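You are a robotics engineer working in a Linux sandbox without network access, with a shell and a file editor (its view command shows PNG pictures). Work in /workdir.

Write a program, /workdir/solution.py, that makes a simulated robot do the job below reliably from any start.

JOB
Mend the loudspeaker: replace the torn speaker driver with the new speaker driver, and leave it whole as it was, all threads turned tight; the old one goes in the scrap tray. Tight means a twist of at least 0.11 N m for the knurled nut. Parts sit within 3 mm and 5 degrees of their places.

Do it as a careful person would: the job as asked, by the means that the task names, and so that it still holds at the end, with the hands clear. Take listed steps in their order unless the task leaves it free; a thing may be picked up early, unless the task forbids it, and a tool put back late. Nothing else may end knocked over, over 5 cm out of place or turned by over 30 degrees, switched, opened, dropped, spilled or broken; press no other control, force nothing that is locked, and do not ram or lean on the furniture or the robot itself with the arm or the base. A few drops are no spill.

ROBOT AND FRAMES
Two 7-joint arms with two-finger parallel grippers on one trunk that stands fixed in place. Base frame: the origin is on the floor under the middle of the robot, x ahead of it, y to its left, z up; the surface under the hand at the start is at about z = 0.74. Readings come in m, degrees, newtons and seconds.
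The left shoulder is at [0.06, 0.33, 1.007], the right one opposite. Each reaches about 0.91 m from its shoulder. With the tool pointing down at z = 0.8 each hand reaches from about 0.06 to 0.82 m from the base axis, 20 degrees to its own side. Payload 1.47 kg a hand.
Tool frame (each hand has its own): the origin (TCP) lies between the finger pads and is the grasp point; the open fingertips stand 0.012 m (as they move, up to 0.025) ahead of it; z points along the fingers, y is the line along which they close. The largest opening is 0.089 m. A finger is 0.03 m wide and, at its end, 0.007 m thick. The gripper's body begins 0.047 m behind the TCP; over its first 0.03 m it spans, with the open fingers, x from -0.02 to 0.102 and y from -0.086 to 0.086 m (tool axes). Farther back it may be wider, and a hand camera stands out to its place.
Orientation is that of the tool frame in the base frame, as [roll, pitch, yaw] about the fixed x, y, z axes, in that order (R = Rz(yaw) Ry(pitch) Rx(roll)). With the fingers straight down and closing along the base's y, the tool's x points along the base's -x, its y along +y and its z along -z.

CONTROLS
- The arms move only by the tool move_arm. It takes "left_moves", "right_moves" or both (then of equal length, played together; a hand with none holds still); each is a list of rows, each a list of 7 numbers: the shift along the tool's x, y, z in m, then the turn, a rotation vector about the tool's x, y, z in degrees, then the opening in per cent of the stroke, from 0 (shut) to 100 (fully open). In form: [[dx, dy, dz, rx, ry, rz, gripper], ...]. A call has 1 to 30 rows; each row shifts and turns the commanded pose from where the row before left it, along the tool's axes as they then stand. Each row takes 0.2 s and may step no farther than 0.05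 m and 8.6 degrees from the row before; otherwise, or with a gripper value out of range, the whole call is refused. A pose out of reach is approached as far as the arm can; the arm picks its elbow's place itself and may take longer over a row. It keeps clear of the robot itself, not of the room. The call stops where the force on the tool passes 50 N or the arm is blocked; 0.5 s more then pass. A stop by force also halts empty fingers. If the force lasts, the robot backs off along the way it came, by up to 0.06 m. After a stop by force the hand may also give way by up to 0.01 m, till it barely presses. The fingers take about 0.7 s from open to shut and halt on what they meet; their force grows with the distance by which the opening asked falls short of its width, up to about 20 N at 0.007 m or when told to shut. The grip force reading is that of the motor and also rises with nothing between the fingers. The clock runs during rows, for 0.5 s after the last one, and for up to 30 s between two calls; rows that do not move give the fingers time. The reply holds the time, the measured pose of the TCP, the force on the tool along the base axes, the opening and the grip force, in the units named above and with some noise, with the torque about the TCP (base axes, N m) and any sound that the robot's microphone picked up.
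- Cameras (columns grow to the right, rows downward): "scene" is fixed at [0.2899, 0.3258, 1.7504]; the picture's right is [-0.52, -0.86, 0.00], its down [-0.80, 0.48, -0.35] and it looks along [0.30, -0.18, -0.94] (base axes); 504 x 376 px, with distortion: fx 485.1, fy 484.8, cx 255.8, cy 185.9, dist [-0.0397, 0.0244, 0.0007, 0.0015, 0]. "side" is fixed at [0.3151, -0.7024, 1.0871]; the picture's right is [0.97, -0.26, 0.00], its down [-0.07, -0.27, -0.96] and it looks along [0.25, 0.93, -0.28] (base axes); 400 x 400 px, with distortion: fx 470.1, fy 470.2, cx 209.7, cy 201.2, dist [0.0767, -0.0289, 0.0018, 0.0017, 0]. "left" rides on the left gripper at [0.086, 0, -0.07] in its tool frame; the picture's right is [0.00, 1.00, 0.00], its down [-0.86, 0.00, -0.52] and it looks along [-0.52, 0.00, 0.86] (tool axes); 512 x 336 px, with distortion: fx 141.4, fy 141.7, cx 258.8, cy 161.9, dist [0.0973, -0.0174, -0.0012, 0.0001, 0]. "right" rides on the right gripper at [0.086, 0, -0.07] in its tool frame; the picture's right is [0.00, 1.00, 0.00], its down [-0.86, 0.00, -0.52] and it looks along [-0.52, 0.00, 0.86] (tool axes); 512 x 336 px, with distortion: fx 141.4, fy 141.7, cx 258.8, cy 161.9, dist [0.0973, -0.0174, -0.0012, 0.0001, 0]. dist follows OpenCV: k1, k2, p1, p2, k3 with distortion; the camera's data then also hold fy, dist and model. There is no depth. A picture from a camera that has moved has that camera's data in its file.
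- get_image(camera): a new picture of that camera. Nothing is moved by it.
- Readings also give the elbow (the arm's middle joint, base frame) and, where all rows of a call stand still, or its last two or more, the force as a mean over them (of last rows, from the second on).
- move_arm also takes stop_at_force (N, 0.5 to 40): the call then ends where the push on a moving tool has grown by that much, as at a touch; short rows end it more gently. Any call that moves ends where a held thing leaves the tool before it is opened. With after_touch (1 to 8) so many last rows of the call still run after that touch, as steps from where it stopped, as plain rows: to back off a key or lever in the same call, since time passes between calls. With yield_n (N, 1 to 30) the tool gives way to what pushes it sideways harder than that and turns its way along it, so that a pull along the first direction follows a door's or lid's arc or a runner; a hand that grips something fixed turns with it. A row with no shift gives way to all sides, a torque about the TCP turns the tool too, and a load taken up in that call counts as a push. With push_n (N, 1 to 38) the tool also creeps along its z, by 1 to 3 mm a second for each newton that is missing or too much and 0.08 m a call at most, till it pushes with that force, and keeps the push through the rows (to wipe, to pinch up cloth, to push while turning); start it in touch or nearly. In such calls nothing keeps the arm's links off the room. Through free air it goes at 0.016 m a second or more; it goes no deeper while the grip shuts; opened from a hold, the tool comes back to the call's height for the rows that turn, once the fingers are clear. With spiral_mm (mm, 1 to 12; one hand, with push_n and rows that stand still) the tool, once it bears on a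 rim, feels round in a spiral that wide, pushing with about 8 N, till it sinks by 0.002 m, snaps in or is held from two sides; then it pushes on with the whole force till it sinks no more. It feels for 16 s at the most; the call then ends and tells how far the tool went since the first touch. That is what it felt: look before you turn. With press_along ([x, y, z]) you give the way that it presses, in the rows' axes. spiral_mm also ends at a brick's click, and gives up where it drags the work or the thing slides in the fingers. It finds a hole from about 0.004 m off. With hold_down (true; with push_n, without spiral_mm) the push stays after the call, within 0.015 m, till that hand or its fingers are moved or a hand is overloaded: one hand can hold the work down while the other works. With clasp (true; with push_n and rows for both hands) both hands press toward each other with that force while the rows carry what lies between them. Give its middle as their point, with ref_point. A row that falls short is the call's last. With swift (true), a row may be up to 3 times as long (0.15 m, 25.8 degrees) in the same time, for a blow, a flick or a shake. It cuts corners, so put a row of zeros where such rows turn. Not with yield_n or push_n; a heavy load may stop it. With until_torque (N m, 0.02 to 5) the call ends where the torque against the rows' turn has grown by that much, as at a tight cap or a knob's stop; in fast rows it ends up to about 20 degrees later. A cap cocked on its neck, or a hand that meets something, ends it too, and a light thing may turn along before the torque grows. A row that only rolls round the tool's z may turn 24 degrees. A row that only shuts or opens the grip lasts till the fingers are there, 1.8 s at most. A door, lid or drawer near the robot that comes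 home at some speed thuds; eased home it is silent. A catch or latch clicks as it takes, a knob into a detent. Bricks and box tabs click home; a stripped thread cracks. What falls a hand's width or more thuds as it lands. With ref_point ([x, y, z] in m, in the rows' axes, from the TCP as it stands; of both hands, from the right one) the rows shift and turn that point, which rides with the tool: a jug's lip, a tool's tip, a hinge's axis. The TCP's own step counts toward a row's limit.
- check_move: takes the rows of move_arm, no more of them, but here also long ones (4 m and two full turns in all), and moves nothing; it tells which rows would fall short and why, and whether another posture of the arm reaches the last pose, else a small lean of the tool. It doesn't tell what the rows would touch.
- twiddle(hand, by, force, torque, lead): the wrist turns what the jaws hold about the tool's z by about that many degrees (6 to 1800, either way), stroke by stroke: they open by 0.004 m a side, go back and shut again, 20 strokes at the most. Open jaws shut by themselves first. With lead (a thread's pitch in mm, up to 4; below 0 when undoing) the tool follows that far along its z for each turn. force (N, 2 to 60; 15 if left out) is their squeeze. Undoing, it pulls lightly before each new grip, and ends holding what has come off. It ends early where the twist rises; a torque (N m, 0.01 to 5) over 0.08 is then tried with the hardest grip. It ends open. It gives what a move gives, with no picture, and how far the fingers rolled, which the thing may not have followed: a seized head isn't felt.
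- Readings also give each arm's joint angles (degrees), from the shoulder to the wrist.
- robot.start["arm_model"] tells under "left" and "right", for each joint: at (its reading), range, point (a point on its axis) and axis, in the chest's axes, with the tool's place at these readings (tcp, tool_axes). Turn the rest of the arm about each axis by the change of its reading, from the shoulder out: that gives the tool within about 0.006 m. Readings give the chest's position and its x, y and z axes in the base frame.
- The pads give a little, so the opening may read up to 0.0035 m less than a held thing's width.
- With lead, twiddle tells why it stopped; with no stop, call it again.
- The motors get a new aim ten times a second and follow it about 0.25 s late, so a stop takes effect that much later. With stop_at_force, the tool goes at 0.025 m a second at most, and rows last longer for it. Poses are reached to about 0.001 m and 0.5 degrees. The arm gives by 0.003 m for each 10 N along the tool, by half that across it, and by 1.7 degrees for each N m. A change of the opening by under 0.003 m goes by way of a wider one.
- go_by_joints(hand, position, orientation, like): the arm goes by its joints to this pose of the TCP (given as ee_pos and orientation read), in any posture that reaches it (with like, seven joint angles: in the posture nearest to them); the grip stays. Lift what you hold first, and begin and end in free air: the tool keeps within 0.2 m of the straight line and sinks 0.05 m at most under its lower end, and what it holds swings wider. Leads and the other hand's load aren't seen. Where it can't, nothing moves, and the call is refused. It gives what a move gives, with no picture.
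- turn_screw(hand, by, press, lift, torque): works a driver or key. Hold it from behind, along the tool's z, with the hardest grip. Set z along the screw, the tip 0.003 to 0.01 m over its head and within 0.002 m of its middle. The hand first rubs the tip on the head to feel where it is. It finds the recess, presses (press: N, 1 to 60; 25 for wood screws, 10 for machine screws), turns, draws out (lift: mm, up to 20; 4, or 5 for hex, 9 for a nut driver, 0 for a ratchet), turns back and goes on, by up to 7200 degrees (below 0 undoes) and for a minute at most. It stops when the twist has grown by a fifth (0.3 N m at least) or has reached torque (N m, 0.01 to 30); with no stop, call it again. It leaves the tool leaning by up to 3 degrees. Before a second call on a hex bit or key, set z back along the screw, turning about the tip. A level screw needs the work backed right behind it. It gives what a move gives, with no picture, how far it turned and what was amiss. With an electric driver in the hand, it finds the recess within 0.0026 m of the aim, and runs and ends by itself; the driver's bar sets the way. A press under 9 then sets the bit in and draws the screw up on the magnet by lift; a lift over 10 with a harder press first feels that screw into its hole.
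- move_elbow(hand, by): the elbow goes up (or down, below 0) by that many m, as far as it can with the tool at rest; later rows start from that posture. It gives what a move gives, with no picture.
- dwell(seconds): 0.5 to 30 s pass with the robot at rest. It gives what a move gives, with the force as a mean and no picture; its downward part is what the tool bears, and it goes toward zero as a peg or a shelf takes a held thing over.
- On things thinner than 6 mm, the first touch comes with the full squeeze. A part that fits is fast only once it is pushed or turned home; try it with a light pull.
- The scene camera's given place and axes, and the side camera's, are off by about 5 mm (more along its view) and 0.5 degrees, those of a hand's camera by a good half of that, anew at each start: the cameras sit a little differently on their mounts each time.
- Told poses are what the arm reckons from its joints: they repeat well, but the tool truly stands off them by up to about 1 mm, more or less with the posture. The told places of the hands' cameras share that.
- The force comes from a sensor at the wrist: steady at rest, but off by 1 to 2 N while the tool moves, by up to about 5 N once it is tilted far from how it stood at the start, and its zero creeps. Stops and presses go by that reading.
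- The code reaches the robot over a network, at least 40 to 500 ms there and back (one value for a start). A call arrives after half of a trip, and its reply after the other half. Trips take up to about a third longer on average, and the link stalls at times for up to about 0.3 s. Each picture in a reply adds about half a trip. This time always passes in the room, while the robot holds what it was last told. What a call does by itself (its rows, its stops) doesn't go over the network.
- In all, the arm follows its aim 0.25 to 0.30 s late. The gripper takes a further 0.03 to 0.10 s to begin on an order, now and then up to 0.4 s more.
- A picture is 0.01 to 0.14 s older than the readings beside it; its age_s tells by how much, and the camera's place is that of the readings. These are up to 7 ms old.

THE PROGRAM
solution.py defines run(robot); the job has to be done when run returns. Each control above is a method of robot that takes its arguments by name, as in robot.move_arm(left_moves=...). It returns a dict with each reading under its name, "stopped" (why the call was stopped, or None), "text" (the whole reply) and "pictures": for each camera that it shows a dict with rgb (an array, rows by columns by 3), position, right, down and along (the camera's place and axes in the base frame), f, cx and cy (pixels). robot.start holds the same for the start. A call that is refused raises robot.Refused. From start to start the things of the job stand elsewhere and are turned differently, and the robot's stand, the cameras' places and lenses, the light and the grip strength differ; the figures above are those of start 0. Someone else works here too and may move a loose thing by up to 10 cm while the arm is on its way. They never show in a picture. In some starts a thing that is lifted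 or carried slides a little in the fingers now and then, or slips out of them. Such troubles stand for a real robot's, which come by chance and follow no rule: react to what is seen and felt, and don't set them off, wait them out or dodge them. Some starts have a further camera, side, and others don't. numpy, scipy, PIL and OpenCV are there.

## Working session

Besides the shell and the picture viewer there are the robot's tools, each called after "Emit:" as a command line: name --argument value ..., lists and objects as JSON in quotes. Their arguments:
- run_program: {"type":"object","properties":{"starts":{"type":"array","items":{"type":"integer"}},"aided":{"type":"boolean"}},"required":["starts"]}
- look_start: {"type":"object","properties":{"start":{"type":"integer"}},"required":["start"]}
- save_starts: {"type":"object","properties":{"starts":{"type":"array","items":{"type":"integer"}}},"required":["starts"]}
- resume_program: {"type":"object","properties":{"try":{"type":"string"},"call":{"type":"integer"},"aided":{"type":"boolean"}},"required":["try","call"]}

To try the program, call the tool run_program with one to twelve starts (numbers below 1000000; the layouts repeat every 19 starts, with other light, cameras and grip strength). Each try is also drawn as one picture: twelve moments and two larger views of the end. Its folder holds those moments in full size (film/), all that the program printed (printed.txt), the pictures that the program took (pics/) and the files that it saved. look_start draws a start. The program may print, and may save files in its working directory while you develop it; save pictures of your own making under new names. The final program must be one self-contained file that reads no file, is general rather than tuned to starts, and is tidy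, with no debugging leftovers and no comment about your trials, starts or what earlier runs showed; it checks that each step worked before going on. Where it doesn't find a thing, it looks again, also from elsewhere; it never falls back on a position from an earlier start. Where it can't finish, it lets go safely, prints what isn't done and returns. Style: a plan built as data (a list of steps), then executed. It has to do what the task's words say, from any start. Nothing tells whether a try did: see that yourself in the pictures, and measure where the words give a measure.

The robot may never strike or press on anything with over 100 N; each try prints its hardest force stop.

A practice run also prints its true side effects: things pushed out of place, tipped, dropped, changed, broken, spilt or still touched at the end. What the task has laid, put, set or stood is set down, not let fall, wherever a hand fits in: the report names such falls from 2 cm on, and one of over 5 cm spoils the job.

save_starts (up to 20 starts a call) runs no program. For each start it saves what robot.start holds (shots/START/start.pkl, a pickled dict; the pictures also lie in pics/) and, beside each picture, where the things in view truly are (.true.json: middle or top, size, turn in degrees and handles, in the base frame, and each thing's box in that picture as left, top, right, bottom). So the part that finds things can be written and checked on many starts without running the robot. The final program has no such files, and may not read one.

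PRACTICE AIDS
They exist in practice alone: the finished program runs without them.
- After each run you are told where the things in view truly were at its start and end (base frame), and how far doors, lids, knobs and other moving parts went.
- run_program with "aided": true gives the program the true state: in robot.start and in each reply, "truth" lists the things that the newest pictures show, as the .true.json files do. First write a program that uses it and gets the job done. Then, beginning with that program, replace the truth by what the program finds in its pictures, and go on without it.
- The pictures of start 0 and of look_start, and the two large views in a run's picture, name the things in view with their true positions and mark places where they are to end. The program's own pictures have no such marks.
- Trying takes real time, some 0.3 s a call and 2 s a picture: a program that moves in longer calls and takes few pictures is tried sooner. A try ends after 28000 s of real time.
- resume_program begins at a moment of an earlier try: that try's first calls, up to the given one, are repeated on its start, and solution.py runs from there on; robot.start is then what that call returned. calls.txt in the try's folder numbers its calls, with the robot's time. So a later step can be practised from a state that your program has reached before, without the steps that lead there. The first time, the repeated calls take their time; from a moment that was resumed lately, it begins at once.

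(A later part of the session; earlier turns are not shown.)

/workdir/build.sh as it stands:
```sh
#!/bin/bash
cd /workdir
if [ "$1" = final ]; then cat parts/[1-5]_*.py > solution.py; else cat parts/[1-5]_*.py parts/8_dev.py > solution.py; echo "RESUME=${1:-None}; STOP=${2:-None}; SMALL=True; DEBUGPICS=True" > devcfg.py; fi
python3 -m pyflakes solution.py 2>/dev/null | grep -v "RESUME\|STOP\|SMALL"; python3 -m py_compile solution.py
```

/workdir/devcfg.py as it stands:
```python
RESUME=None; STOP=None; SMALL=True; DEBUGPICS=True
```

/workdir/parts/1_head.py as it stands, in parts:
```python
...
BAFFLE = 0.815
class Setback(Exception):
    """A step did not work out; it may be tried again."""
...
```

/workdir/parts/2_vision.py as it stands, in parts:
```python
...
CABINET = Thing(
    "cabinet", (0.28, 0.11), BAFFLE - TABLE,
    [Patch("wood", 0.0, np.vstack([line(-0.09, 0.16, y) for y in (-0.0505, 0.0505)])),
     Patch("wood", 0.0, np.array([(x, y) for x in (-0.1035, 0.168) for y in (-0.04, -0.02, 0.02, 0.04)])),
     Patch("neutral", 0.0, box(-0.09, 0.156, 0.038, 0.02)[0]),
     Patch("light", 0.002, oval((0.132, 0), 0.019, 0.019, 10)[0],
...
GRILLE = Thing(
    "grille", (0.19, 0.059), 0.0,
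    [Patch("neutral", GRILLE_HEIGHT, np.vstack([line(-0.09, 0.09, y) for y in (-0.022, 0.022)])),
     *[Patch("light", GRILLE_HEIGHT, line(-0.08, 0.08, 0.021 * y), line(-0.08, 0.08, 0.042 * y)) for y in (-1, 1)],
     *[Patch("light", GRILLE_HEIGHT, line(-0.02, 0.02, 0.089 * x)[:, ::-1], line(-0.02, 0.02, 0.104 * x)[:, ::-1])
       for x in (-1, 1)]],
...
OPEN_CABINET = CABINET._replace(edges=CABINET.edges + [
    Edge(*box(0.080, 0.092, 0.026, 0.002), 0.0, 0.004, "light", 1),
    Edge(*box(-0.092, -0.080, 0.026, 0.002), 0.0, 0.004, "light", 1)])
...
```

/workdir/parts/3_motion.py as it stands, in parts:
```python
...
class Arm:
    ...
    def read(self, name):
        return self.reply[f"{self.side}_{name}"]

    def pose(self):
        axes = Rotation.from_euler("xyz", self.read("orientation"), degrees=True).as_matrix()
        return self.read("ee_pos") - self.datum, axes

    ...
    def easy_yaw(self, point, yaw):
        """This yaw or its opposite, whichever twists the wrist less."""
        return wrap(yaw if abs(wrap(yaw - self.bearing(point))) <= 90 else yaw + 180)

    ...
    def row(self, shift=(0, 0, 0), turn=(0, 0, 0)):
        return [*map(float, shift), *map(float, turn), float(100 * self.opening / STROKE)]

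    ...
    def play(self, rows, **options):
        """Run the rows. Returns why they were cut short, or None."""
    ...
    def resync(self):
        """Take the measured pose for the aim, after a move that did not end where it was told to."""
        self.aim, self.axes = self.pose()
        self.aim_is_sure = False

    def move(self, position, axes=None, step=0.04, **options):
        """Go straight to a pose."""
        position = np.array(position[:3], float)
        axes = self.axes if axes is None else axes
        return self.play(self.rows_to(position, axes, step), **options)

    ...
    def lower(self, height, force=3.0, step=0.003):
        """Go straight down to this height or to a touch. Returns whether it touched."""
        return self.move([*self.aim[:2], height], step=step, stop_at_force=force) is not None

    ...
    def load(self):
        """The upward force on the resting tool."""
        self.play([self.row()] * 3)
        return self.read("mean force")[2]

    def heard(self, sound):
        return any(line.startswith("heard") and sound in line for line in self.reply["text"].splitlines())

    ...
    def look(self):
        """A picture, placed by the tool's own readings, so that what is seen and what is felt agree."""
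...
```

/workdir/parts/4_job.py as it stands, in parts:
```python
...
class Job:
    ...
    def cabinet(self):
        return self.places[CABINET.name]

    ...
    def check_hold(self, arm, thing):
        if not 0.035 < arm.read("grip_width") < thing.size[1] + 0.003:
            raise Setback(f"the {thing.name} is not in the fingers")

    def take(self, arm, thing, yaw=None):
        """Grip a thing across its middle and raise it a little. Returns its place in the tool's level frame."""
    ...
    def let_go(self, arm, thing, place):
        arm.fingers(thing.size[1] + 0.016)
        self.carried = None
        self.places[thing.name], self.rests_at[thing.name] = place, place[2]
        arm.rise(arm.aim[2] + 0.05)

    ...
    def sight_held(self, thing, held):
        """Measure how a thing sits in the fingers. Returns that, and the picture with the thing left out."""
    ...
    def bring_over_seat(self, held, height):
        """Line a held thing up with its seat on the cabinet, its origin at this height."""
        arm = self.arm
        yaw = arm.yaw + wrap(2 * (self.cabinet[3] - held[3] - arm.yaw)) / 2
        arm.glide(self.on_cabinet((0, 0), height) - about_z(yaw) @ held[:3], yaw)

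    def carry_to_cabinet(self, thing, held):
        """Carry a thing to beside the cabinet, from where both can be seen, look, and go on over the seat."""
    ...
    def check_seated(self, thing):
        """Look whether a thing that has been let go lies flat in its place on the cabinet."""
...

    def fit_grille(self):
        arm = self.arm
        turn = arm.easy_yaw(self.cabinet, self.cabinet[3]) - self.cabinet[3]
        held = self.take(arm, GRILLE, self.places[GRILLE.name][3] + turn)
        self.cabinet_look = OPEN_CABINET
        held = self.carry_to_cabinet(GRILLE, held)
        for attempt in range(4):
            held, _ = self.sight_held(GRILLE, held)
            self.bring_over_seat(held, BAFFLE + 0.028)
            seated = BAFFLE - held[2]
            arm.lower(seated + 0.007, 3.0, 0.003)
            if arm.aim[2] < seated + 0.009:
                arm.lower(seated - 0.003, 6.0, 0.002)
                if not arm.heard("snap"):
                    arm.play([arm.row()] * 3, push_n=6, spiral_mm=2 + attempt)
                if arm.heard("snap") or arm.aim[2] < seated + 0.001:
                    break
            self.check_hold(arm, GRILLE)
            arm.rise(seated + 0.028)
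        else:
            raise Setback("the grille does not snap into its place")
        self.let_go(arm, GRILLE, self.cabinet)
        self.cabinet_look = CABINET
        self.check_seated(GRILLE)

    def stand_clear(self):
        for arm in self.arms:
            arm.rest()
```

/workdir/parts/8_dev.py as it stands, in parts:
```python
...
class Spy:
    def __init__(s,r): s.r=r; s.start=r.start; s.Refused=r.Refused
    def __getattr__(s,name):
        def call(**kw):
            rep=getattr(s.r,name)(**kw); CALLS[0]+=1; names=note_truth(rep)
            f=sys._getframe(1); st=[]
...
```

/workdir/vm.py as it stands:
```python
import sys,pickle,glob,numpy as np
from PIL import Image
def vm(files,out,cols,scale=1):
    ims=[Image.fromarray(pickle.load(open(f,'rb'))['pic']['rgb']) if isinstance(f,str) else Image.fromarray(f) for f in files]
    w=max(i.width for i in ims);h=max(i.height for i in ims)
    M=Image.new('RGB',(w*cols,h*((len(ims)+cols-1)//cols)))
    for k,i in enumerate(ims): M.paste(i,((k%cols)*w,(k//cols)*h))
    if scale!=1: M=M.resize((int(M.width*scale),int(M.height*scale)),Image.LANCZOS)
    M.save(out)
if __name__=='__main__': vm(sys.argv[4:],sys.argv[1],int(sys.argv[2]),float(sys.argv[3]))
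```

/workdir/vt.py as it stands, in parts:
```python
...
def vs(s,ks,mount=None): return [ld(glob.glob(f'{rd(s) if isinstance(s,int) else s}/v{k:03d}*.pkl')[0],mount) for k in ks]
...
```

View /workdir/runs/026_start27/film.png

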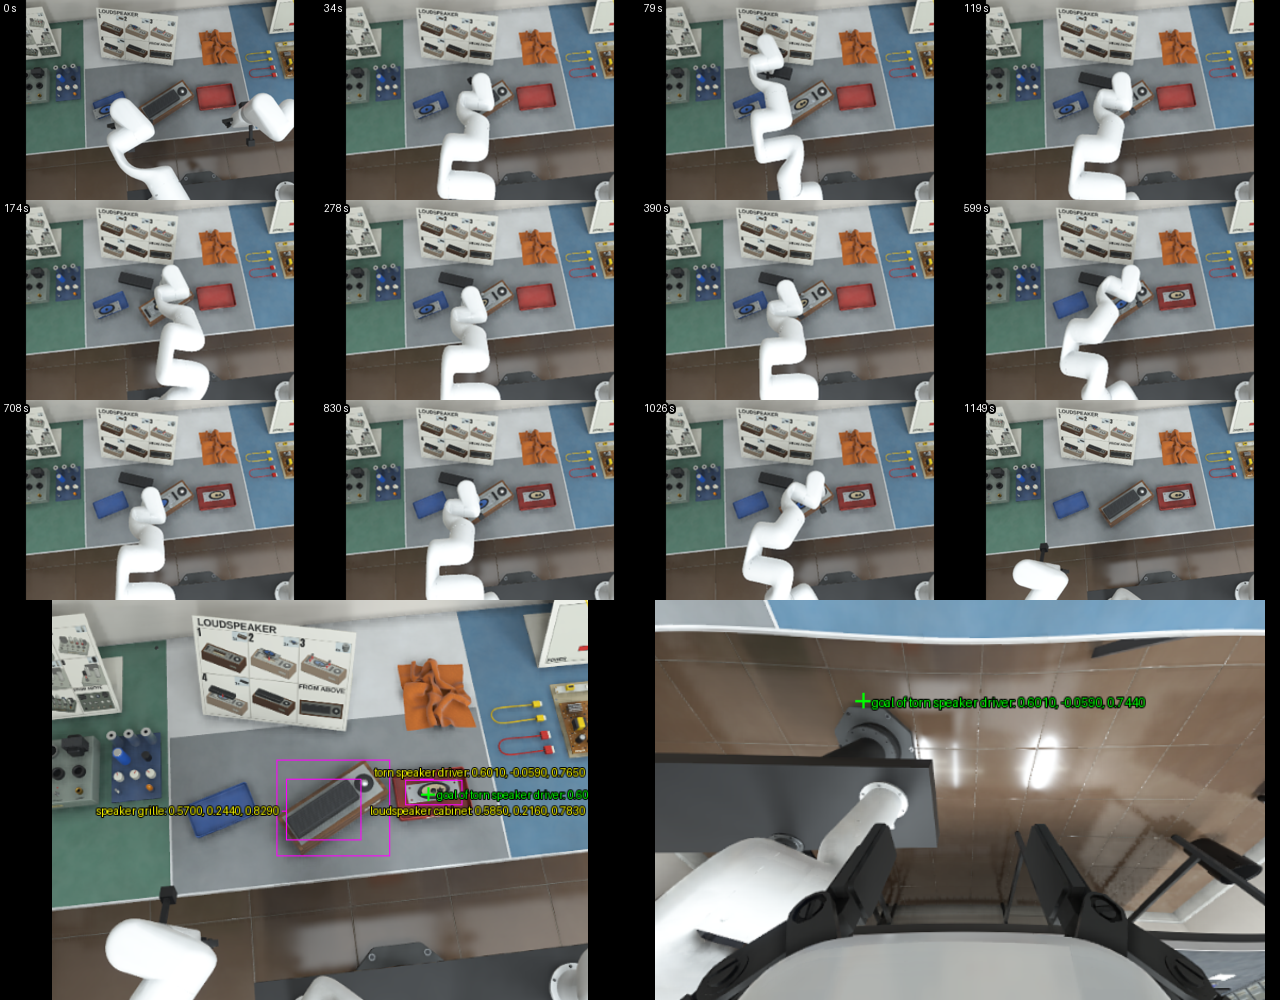

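```bash
cd /workdir && grep -E "^(644|643|637|640|650) " runs/026_start27/log.txt | cut -c1-700; sed -n '/===== 21/,$p' runs/026_start27/log.txt | head -12 | cut -c1-200;  grep "refine cabinet" runs/026_start27/log.txt | tail -12; grep -E "PIC" runs/026_start27/log.txt | tail -6 | cut -c1-330
```

```text
637 PIC 46 left look<sight_held<carry_to_cabinet cabinet:[([0.586,0.216,0.783],-62.0,0)] new:[([0.571,0.245,0.806],117.0,0)] nut:[([0.527,0.292,0.826],-65.0,0),([0.557,0.308,0.826],-82.0,0),([0.585,0.182,0.826],-60.0,0),([0.615,0.198,0.826],-62.0,0)] grille:[([0.474,0.192,0.897],-63.0,0)]
640 PIC 47 left look<sight_held<fit_grille cabinet:[([0.586,0.216,0.783],-62.0,0)] new:[([0.571,0.245,0.806],117.0,0)] grille:[([0.573,0.245,0.896],-63.0,0)]
643 1131.9 l lower<fit_grille<action {'stop_at_force': 6.0} [0.5719, 0.2452, 0.8461] [180.0, -0.1, -62.1] F [-0.6, 0.0, 0.0] T -0.07 w 0.0588 27.5  row 5 TOUCH 
644 1139.8 l fit_grille<action<carry_out {'push_n': 6} [0.569, 0.245, 0.8424] [-179.6, -0.1, -62.6] F [-1.19, -0.6, 4.42] T 0.02 w 0.0592 28.1  row 3 it sank and bears again, or is held from two sides ['the left tool went since the first touch: [-0.0031, -0.0003, -0.0036]']
650 PIC 48 left look<check_seated<fit_grille cabinet:[([0.585,0.216,0.783],-62.0,0)] new:[([0.569,0.245,0.806],118.0,0)] grille:[([0.57,0.244,0.829],-62.0,0)]
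===== 21 put the grille back after call 613
614 1094.4 l fingers<take<fit_grille  [0.5572, 0.3068, 0.8806] [179.8, -0.1, 119.9] F [0.33, 0.19, -0.22] T -0.02 w 0.0833 0.1  
615 1095.3 l rise<hover<spot  [0.5569, 0.3069, 0.9101] [179.8, 0.0, 119.9] F [0.7, 0.0, -0.2] T -0.03 w 0.0833 0.0  
616 1097.3 l glide<hover<spot  [0.5577, 0.307, 0.9107] [-180.0, 0.0, -27.7] F [0.2, 0.0, 0.2] T -0.02 w 0.0833 0.1  
617 1099.8 l glide<hover<spot  [0.7063, 0.3833, 0.9211] [179.8, -0.1, -20.0] F [0.1, 0.2, -0.2] T -0.03 w 0.0833 0.1  
618 1100.6 l glide<hover<spot  [0.7072, 0.3842, 0.9198] [-179.7, 0.1, -20.0] F [0.4, 0.2, -0.2] T -0.03 w 0.0833 0.1  
619 1101.6 l travel<hover<spot  [0.7073, 0.3834, 0.9211] [-179.8, 0.1, -20.0] F [0.2, 0.2, -0.2] T -0.03 w 0.0833 0.0  
620 1102.5 l look<glance<spot  [0.7072, 0.3832, 0.9209] [-179.8, 0.1, -20.0] F [0.0, 0.41, -0.15] T -0.03 w 0.0833 0.1  
621 PIC 44 left look<glance<spot cabinet:[([0.586,0.216,0.783],-62.0,0)] new:[([0.571,0.245,0.806],117.0,0)] nut:[([0.585,0.182,0.826],-60.0,0),([0.615,0.198,0.826],-62.0,0)] grille:[([0.745,0.37,0.75
     search grille [ 0.754  0.37   0.74  70.   ] 0.73
     refine grille [ 0.7455  0.3696  0.7392 69.807 ] tilt 0.0 share 0.77
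622 1104.3 l glide<hover<take  [0.707, 0.3827, 0.9207] [-179.8, 0.3, 71.5] F [-0.1, -0.2, -0.4] T -0.02 w 0.0833 0.0  
     refine cabinet [  0.5715   0.2446   0.815  -62.5342] tilt 0.0 share 0.94
     refine cabinet [  0.5715   0.2445   0.815  -62.6361] tilt 0.0 share 0.98
     refine cabinet [  0.5715   0.2451   0.815  -62.4282] tilt 0.0 share 0.96
     refine cabinet [  0.5712   0.2454   0.815  -62.5343] tilt 0.0 share 0.85
     refine cabinet [  0.571    0.2439   0.815  -62.4823] tilt 0.0 share 0.95
     refine cabinet [  0.5711   0.2442   0.815  -62.5884] tilt 0.0 share 0.99
     refine cabinet [  0.5709   0.245    0.815  -62.4498] tilt 0.0 share 0.78
     refine cabinet [  0.5711   0.2444   0.815  -62.4525] tilt 0.0 share 0.98
     refine cabinet [  0.5707   0.2452   0.815  -62.3293] tilt 0.0 share 0.89
     refine cabinet [  0.5709   0.244    0.815  -62.3845] tilt 0.0 share 0.99
     refine cabinet [  0.5717   0.2452   0.815  -62.3534] tilt 0.0 share 0.98
     refine cabinet [  0.569    0.2444   0.815  -61.5957] tilt 0.0 share 0.71
593 PIC 43 left look<over_cabinet<straddle_nut cabinet:[([0.586,0.216,0.783],-62.0,0)] new:[([0.571,0.245,0.806],117.0,0)] nut:[([0.527,0.292,0.826],-65.0,0),([0.557,0.307,0.826],-61.0,0),([0.585,0.182,0.826],-60.0,0)] grille:[([0.745,0.37,0.753],70.0,0)] torn:[([0.601,-0.059,0.765],-89.0,0)]
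621 PIC 44 left look<glance<spot cabinet:[([0.586,0.216,0.783],-62.0,0)] new:[([0.571,0.245,0.806],117.0,0)] nut:[([0.585,0.182,0.826],-60.0,0),([0.615,0.198,0.826],-62.0,0)] grille:[([0.745,0.37,0.753],70.0,0)]
627 PIC 45 left look<take<fit_grille cabinet:[([0.586,0.216,0.783],-62.0,0)] new:[([0.571,0.245,0.806],117.0,0)] grille:[([0.745,0.37,0.753],70.0,0)]
637 PIC 46 left look<sight_held<carry_to_cabinet cabinet:[([0.586,0.216,0.783],-62.0,0)] new:[([0.571,0.245,0.806],117.0,0)] nut:[([0.527,0.292,0.826],-65.0,0),([0.557,0.308,0.826],-82.0,0),([0.585,0.182,0.826],-60.0,0),([0.615,0.198,0.826],-62.0,0)] grille:[([0.474,0.192,0.897],-63.0,0)]
640 PIC 47 left look<sight_held<fit_grille cabinet:[([0.586,0.216,0.783],-62.0,0)] new:[([0.571,0.245,0.806],117.0,0)] grille:[([0.573,0.245,0.896],-63.0,0)]
650 PIC 48 left look<check_seated<fit_grille cabinet:[([0.585,0.216,0.783],-62.0,0)] new:[([0.569,0.245,0.806],118.0,0)] grille:[([0.57,0.244,0.829],-62.0,0)]
```

```bash
cd /workdir && python3 - <<'E'
from vt import *
V=vs('runs/026_start27',[43,46,47,48])
vm([cv2.resize(v.raw,None,fx=1.6,fy=1.6,interpolation=cv2.INTER_CUBIC) for v in V],'my/a.png',2,1)
E
```

```text
(no output)
```

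View /workdir/my/a.png

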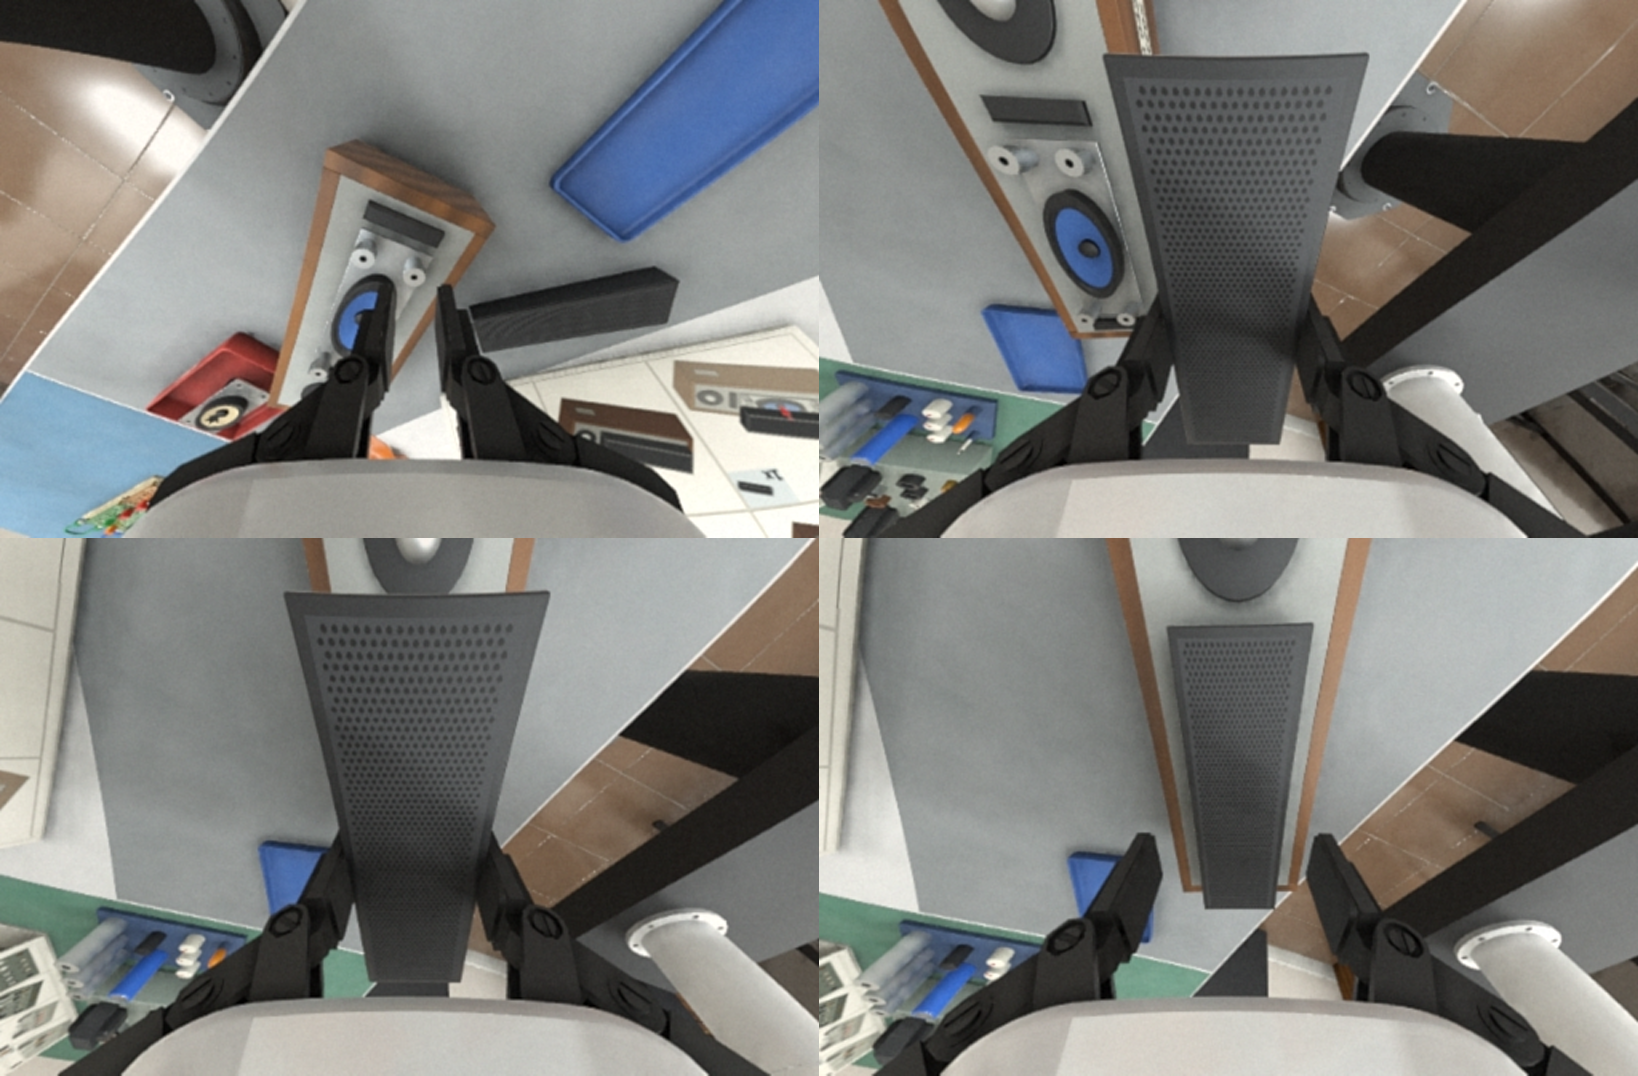

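```bash
cd /workdir && cat exp.sh; cat > e1.py <<'E'
def experiment(job):
    arm=job.arm; arm.resync(); arm.opening=0.0
    print('start',arm.aim)
    for k in range(8):
        arm.move(arm.aim-(0,0,0.0011)); f=arm.load(); print(k,arm.pose()[0],f,arm.heard('snap'))
        if f>14: break
    arm.look()
    for k in range(12):
        arm.move(arm.aim+(0,0,0.0011)); h=[l for l in arm.reply['text'].split('\n') if 'heard' in l]; f=arm.load(); print(k,arm.pose()[0],f,h)
E
./exp.sh "('026_start27',21)" e1.py
```

```text
#!/bin/bash
# exp.sh "('run',step)" file.py
./build.sh "$1"; cat $2 >> solution.py
cat >> solution.py <<'F'

def run(robot):
    note_truth(robot.start); experiment(Job(Spy(robot)))
F
```

Emit:
resume_program --try "026_start27" --call 644 --aided true

```text
start 27: the program crashed; ended at 1140 s after 0 calls; force stops 0; side effects: speaker grille is still touched; picture: runs/027_start27/film.png
truly, at the start (base frame, m): loudspeaker cabinet middle [0.587, 0.216, 0.783], turned -63.0 degrees; new speaker driver middle [0.587, 0.535, 0.765], turned -75.0 degrees; speaker grille middle [0.572, 0.244, 0.828], turned -63.0 degrees; speaker scrap top [0.601, -0.059, 0.744], turned -89.0 degrees; scrap tray middle [0.601, -0.059, 0.754], turned -89.0 degrees; spares tray middle [0.621, 0.519, 0.747], turned -73.0 degrees
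truly, at the end (base frame, m): loudspeaker cabinet middle [0.585, 0.216, 0.783], turned -62.0 degrees; new speaker driver middle [0.569, 0.245, 0.806], turned 118.0 degrees; speaker grille middle [0.57, 0.244, 0.829], turned -62.0 degrees; torn speaker driver middle [0.601, -0.059, 0.765], turned -89.0 degrees; speaker scrap top [0.601, -0.059, 0.744], turned -89.0 degrees; spares tray middle [0.621, 0.519, 0.747], turned -73.0 degrees; scrap tray middle [0.601, -0.059, 0.754], turned -89.0 degrees; loudspeaker leaflet middle [0.961, 0.333, 0.873], turned -104.0 degrees
Traceback (most recent call last):
  File "solution.py", line 1323, in run
    note_truth(robot.start); experiment(Job(Spy(robot)))
                                        ~~~^^^^^^^^^^^^
  File "solution.py", line 1286, in dev_init
    _init(job,robot); JOB[0]=job
    ~~~~~^^^^^^^^^^^
  File "solution.py", line 632, in __init__
    self.arms = [Arm(robot, "left"), Arm(robot, "right")]
                 ~~~^^^^^^^^^^^^^^^
  File "solution.py", line 408, in __init__
    camera = robot.start["pictures"][side]
             ~~~~~~~~~~~~~~~~~~~~~~~^^^^^^
KeyError: 'left'
```

```bash
cd /workdir && python3 - <<'E'
D='parts/8_dev.py'; s=open(D).read()
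if 'dummy' not in s:
    s=s.replace("def __init__(s,r): s.r=r; s.start=r.start; s.Refused=r.Refused","def __init__(s,r):\n        s.r=r; s.start=r.start; s.Refused=r.Refused\n        dummy={k:[0,0,1.] for k in('position','right','down','along')}\n        if RESUME: s.start=dict(r.start,pictures={'left':dummy,'right':dummy})")
    open(D,'w').write(s)
E
./exp.sh "('026_start27',21)" e1.py
```

```text
(no output)
```

Emit:
resume_program --try "026_start27" --call 644 --aided true

```text
start 27: the program ran to its end; ended at 1185 s after 42 calls; force stops 0; side effects: speaker grille is still touched; picture: runs/028_start27/film.png
truly, at the start (base frame, m): loudspeaker cabinet middle [0.587, 0.216, 0.783], turned -63.0 degrees; new speaker driver middle [0.587, 0.535, 0.765], turned -75.0 degrees; speaker grille middle [0.572, 0.244, 0.828], turned -63.0 degrees; speaker scrap top [0.601, -0.059, 0.744], turned -89.0 degrees; scrap tray middle [0.601, -0.059, 0.754], turned -89.0 degrees; spares tray middle [0.621, 0.519, 0.747], turned -73.0 degrees
truly, at the end (base frame, m): loudspeaker cabinet middle [0.585, 0.216, 0.783], turned -62.0 degrees; new speaker driver middle [0.569, 0.245, 0.806], turned 118.0 degrees; speaker grille middle [0.569, 0.244, 0.834], turned -62.0 degrees; torn speaker driver middle [0.601, -0.059, 0.765], turned -89.0 degrees; speaker scrap top [0.601, -0.059, 0.744], turned -89.0 degrees; spares tray middle [0.621, 0.519, 0.747], turned -73.0 degrees; scrap tray middle [0.601, -0.059, 0.754], turned -89.0 degrees; loudspeaker leaflet middle [0.961, 0.333, 0.873], turned -104.0 degrees
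start [0.5567 0.3068 0.8792]
0 [0.5686 0.2451 0.8416] 2.13 False
1 [0.5685 0.2451 0.8414] 4.25 False
2 [0.5685 0.2449 0.8414] 6.07 False
3 [0.5686 0.2448 0.8408] 7.49 False
4 [0.5686 0.2447 0.8404] 7.56 False
5 [0.5687 0.2448 0.8402] 10.06 False
6 [0.5687 0.2448 0.8401] 11.87 False
7 [0.5687 0.2448 0.84  ] 13.54 False
0 [0.5687 0.2448 0.8398] 11.88 []
1 [0.5687 0.2448 0.8397] 8.37 []
2 [0.5687 0.2448 0.8397] 6.72 []
3 [0.5687 0.2448 0.8397] 5.13 []
4 [0.5687 0.2448 0.8397] 3.04 []
5 [0.5687 0.2447 0.8397] 0.2 []
6 [0.5688 0.2445 0.8421] -2.16 []
7 [0.5683 0.245  0.8425] -1.01 []
8 [0.5684 0.245  0.8426] -2.36 []
9 [0.5687 0.2448 0.8443] -0.34 []
10 [0.5686 0.245  0.8448] -0.56 []
11 [0.5684 0.245  0.8457] -0.7 []
```

```bash
cd /workdir && cut -c1-260 runs/028_start27/log.txt | sed -E 's/<experiment//; s/  +/ /g' | grep -v "load"; grep -E "^(4[0-9]|5[0-9]) " runs/026_start27/log.txt | grep -i "take\|heard" | cut -c1-200; grep "PIC" runs/018_start5/log.txt | tail -2 | cut -c1-300; cat runs/018_start5/printed.txt | tail -3
```

```text
614 1140.7 l experiment [0.5687, 0.2451, 0.8422] [-179.8, -0.2, -62.5] F [-0.2, 0.3, 2.6] T 0.0 w 0.0592 27.8 ['heard: snap']
616 1142.8 l experiment [0.5685, 0.2451, 0.8419] [-179.7, -0.1, -62.5] F [-0.3, 0.5, 3.3] T -0.08 w 0.0592 27.8 
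618 1144.9 l experiment [0.5685, 0.2449, 0.8419] [-179.7, 0.0, -62.3] F [-2.8, -0.2, 6.4] T 0.24 w 0.0592 27.8 
620 1147.0 l experiment [0.5685, 0.2449, 0.8416] [-179.7, -0.1, -62.2] F [-2.6, 0.5, 5.1] T 0.36 w 0.0592 27.9 
622 1149.1 l experiment [0.5686, 0.2448, 0.841] [-179.7, 0.0, -62.1] F [-5.9, 0.7, 8.6] T 0.17 w 0.0592 28.6 
624 1151.2 l experiment [0.5686, 0.2447, 0.8407] [-179.7, -0.1, -62.1] F [-0.7, 0.2, 9.5] T 0.28 w 0.0592 27.9 
626 1153.3 l experiment [0.5687, 0.2448, 0.8405] [-179.8, 0.0, -62.1] F [-3.9, 1.1, 12.8] T 0.14 w 0.0592 27.6 
628 1155.4 l experiment [0.5687, 0.2448, 0.8404] [-179.8, 0.0, -62.1] F [-9.7, 1.5, 16.1] T 0.12 w 0.0592 27.9 
630 1157.5 l look [0.5687, 0.2448, 0.8403] [-179.8, 0.0, -62.1] F [-5.7, 0.88, 13.62] T 0.23 w 0.0592 27.6 
631 PIC 1 left look cabinet:[([0.585,0.216,0.783],-62.0,0)] new:[([0.569,0.245,0.806],118.0,0)] grille:[([0.569,0.244,0.828],-62.0,0)] torn:[([0.601,-0.059,0.765],-89.0,0)]
632 1158.6 l experiment [0.5687, 0.2448, 0.8403] [-179.8, 0.0, -62.1] F [-8.4, 1.2, 13.7] T 0.2 w 0.0592 27.9 
634 1160.7 l experiment [0.5687, 0.2448, 0.8401] [-179.9, 0.0, -62.1] F [-4.8, 0.9, 8.3] T 0.22 w 0.0592 28.4 
636 1162.8 l experiment [0.5687, 0.2448, 0.8401] [-179.8, 0.0, -62.1] F [-0.4, 0.0, 6.5] T 0.24 w 0.0592 27.6 
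638 1164.9 l experiment [0.5687, 0.2448, 0.8401] [-179.8, 0.0, -62.1] F [-0.6, 0.6, 5.9] T 0.18 w 0.0592 27.5 
640 1167.0 l experiment [0.5687, 0.2448, 0.8401] [-179.8, 0.0, -62.1] F [-1.5, 0.4, 4.7] T 0.31 w 0.0592 28.0 
642 1169.1 l experiment [0.5687, 0.2447, 0.8401] [-179.8, 0.0, -62.1] F [2.5, -0.1, -0.4] T 0.19 w 0.0592 27.3 
644 1171.2 l experiment [0.5687, 0.2447, 0.8401] [-179.8, 0.0, -62.1] F [3.4, -0.8, -2.7] T 0.37 w 0.0592 27.2 
646 1174.1 l experiment [0.5684, 0.245, 0.8429] [-179.5, 0.1, -62.2] F [2.5, -0.7, -1.3] T 0.2 w 0.0592 27.6 
648 1176.4 l experiment [0.5684, 0.245, 0.8429] [-179.6, 0.1, -62.2] F [1.0, -0.9, -2.0] T 0.54 w 0.0592 28.0 
650 1178.6 l experiment [0.5686, 0.245, 0.8454] [-179.5, 0.1, -63.2] F [-0.1, -0.4, 0.0] T 0.0 w 0.0592 28.0 
652 1181.5 l experiment [0.5685, 0.245, 0.8451] [-179.5, 0.1, -62.7] F [0.2, 0.0, -0.5] T -0.02 w 0.0592 27.5 
654 1183.6 l experiment [0.5684, 0.245, 0.8462] [-179.5, 0.1, -62.7] F [0.2, -0.1, -0.7] T -0.02 w 0.0592 27.1 
43 60.6 l fingers<take<remove_grille  [0.5721, 0.2435, 0.9303] [-180.0, 0.0, 125.6] F [-0.35, 0.0, 0.36] T 0.0 w 0.0828 0.1  
48 65.8 l glide<hover<take  [0.5361, 0.2252, 0.9649] [-180.0, -0.1, -65.7] F [-0.1, 0.2, 0.1] T 0.0 w 0.0828 0.1  
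49 67.1 l glide<hover<take  [0.5722, 0.2439, 0.8907] [179.8, 0.0, -62.6] F [-0.3, 0.1, 0.1] T 0.0 w 0.0828 0.1  
50 68.0 l look<take<remove_grille  [0.572, 0.244, 0.8902] [179.8, 0.0, -62.7] F [-0.17, 0.05, -0.07] T -0.01 w 0.0828 0.0  
51 PIC 11 left look<take<remove_grille cabinet:[([0.587,0.216,0.783],-63.0,0)] new:[([0.587,0.535,0.765],-75.0,0)] grille:[([0.572,0.244,0.828],-63.0,0)]
52 69.0 l glide<take<remove_grille  [0.5715, 0.243, 0.8762] [179.8, 0.0, -62.7] F [-0.3, -0.1, 0.1] T 0.0 w 0.0828 0.1  
53 71.3 l lower<take<remove_grille {'stop_at_force': 4.0} [0.5712, 0.2433, 0.8407] [179.8, 0.0, -62.7] F [0.0, -0.2, -0.2] T 0.01 w 0.0828 0.0  
54 73.1 l fingers<take<remove_grille  [0.5719, 0.2435, 0.8418] [180.0, 0.0, -62.7] F [2.2, -0.26, -0.09] T 0.01 w 0.0588 27.4  
55 74.5 l rise<take<remove_grille  [0.5716, 0.2434, 0.8565] [180.0, 0.0, -62.7] F [-0.3, -0.2, -0.5] T 0.0 w 0.0588 27.9  ['heard: pop']
593 PIC 12 left sight_held<carry_to_cabinet<fit_grille cabinet:[([0.583,0.19,0.783],-102.0,0)] new:[([0.59,0.222,0.806],-102.0,0)] nut:[([0.586,0.285,0.826],-161.0,0),([0.619,0.278,0.826],-77.0,0),([0.56,0.164,0.826],-4.0,0),([0.594,0.157,0.826],-106.0,0)] grille:[([0.484,0.244,0.897],-102.0,0)] tor
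597 PIC 13 left sight_held<fit_grille<action cabinet:[([0.583,0.19,0.783],-102.0,0)] new:[([0.59,0.222,0.806],-102.0,0)] nut:[([0.586,0.285,0.826],-161.0,0),([0.619,0.278,0.826],-77.0,0),([0.56,0.164,0.826],-4.0,0),([0.594,0.157,0.826],-106.0,0)] grille:[([0.591,0.221,0.898],-102.0,0)] torn:[([0.523
```

```bash
cd /workdir && python3 - <<'E'
def sub(f,a,b,n=1):
    s=open(f).read(); assert s.count(a)>=1,(f,a); open(f,'w').write(s.replace(a,b) if n==0 else s.replace(a,b,n))
def between(f,a,b,new):
    s=open(f).read(); i=s.index(a); j=s.index(b,i) if b else len(s); open(f,'w').write(s[:i]+new+s[j:])
J='parts/4_job.py'
between(J,'    def fit_grille','    def stand_clear','''    def press_grille_home(self, seated):
        """Press the held grille down, feeling for its seat if need be. Returns whether it snapped in."""
        arm = self.arm
        arm.lower(seated - 0.004, 5.0, 0.002)
        if not arm.heard("snap") and arm.aim[2] > seated + 0.001:
            arm.play([arm.row()] * 3, push_n=6, spiral_mm=3)
        if not arm.heard("snap"):
            arm.lower(seated - 0.006, 9.0, 0.002)
        return arm.heard("snap")

    def fit_grille(self):
        arm = self.arm
        turn = arm.easy_yaw(self.cabinet, self.cabinet[3]) - self.cabinet[3]
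        held = self.take(arm, GRILLE, self.places[GRILLE.name][3] + turn)
        self.cabinet_look = OPEN_CABINET
        for attempt in range(4):
            held, _ = self.sight_held(GRILLE, self.carry_to_cabinet(GRILLE, held))
            self.bring_over_seat(held, BAFFLE + 0.028)
            seated = BAFFLE - held[2]
            arm.lower(seated + 0.007, 3.0, 0.003)
            self.check_hold(arm, GRILLE)
            if arm.aim[2] < seated + 0.009:
                if self.press_grille_home(seated) or (attempt > 1 and arm.aim[2] < seated + 0.001):
                    break
        else:
            raise Setback("the grille does not snap into its place")
        self.let_go(arm, GRILLE, self.cabinet)
        self.cabinet_look = CABINET
        self.check_seated(GRILLE)

''')
E
./build.sh
```

```text
(no output)
```

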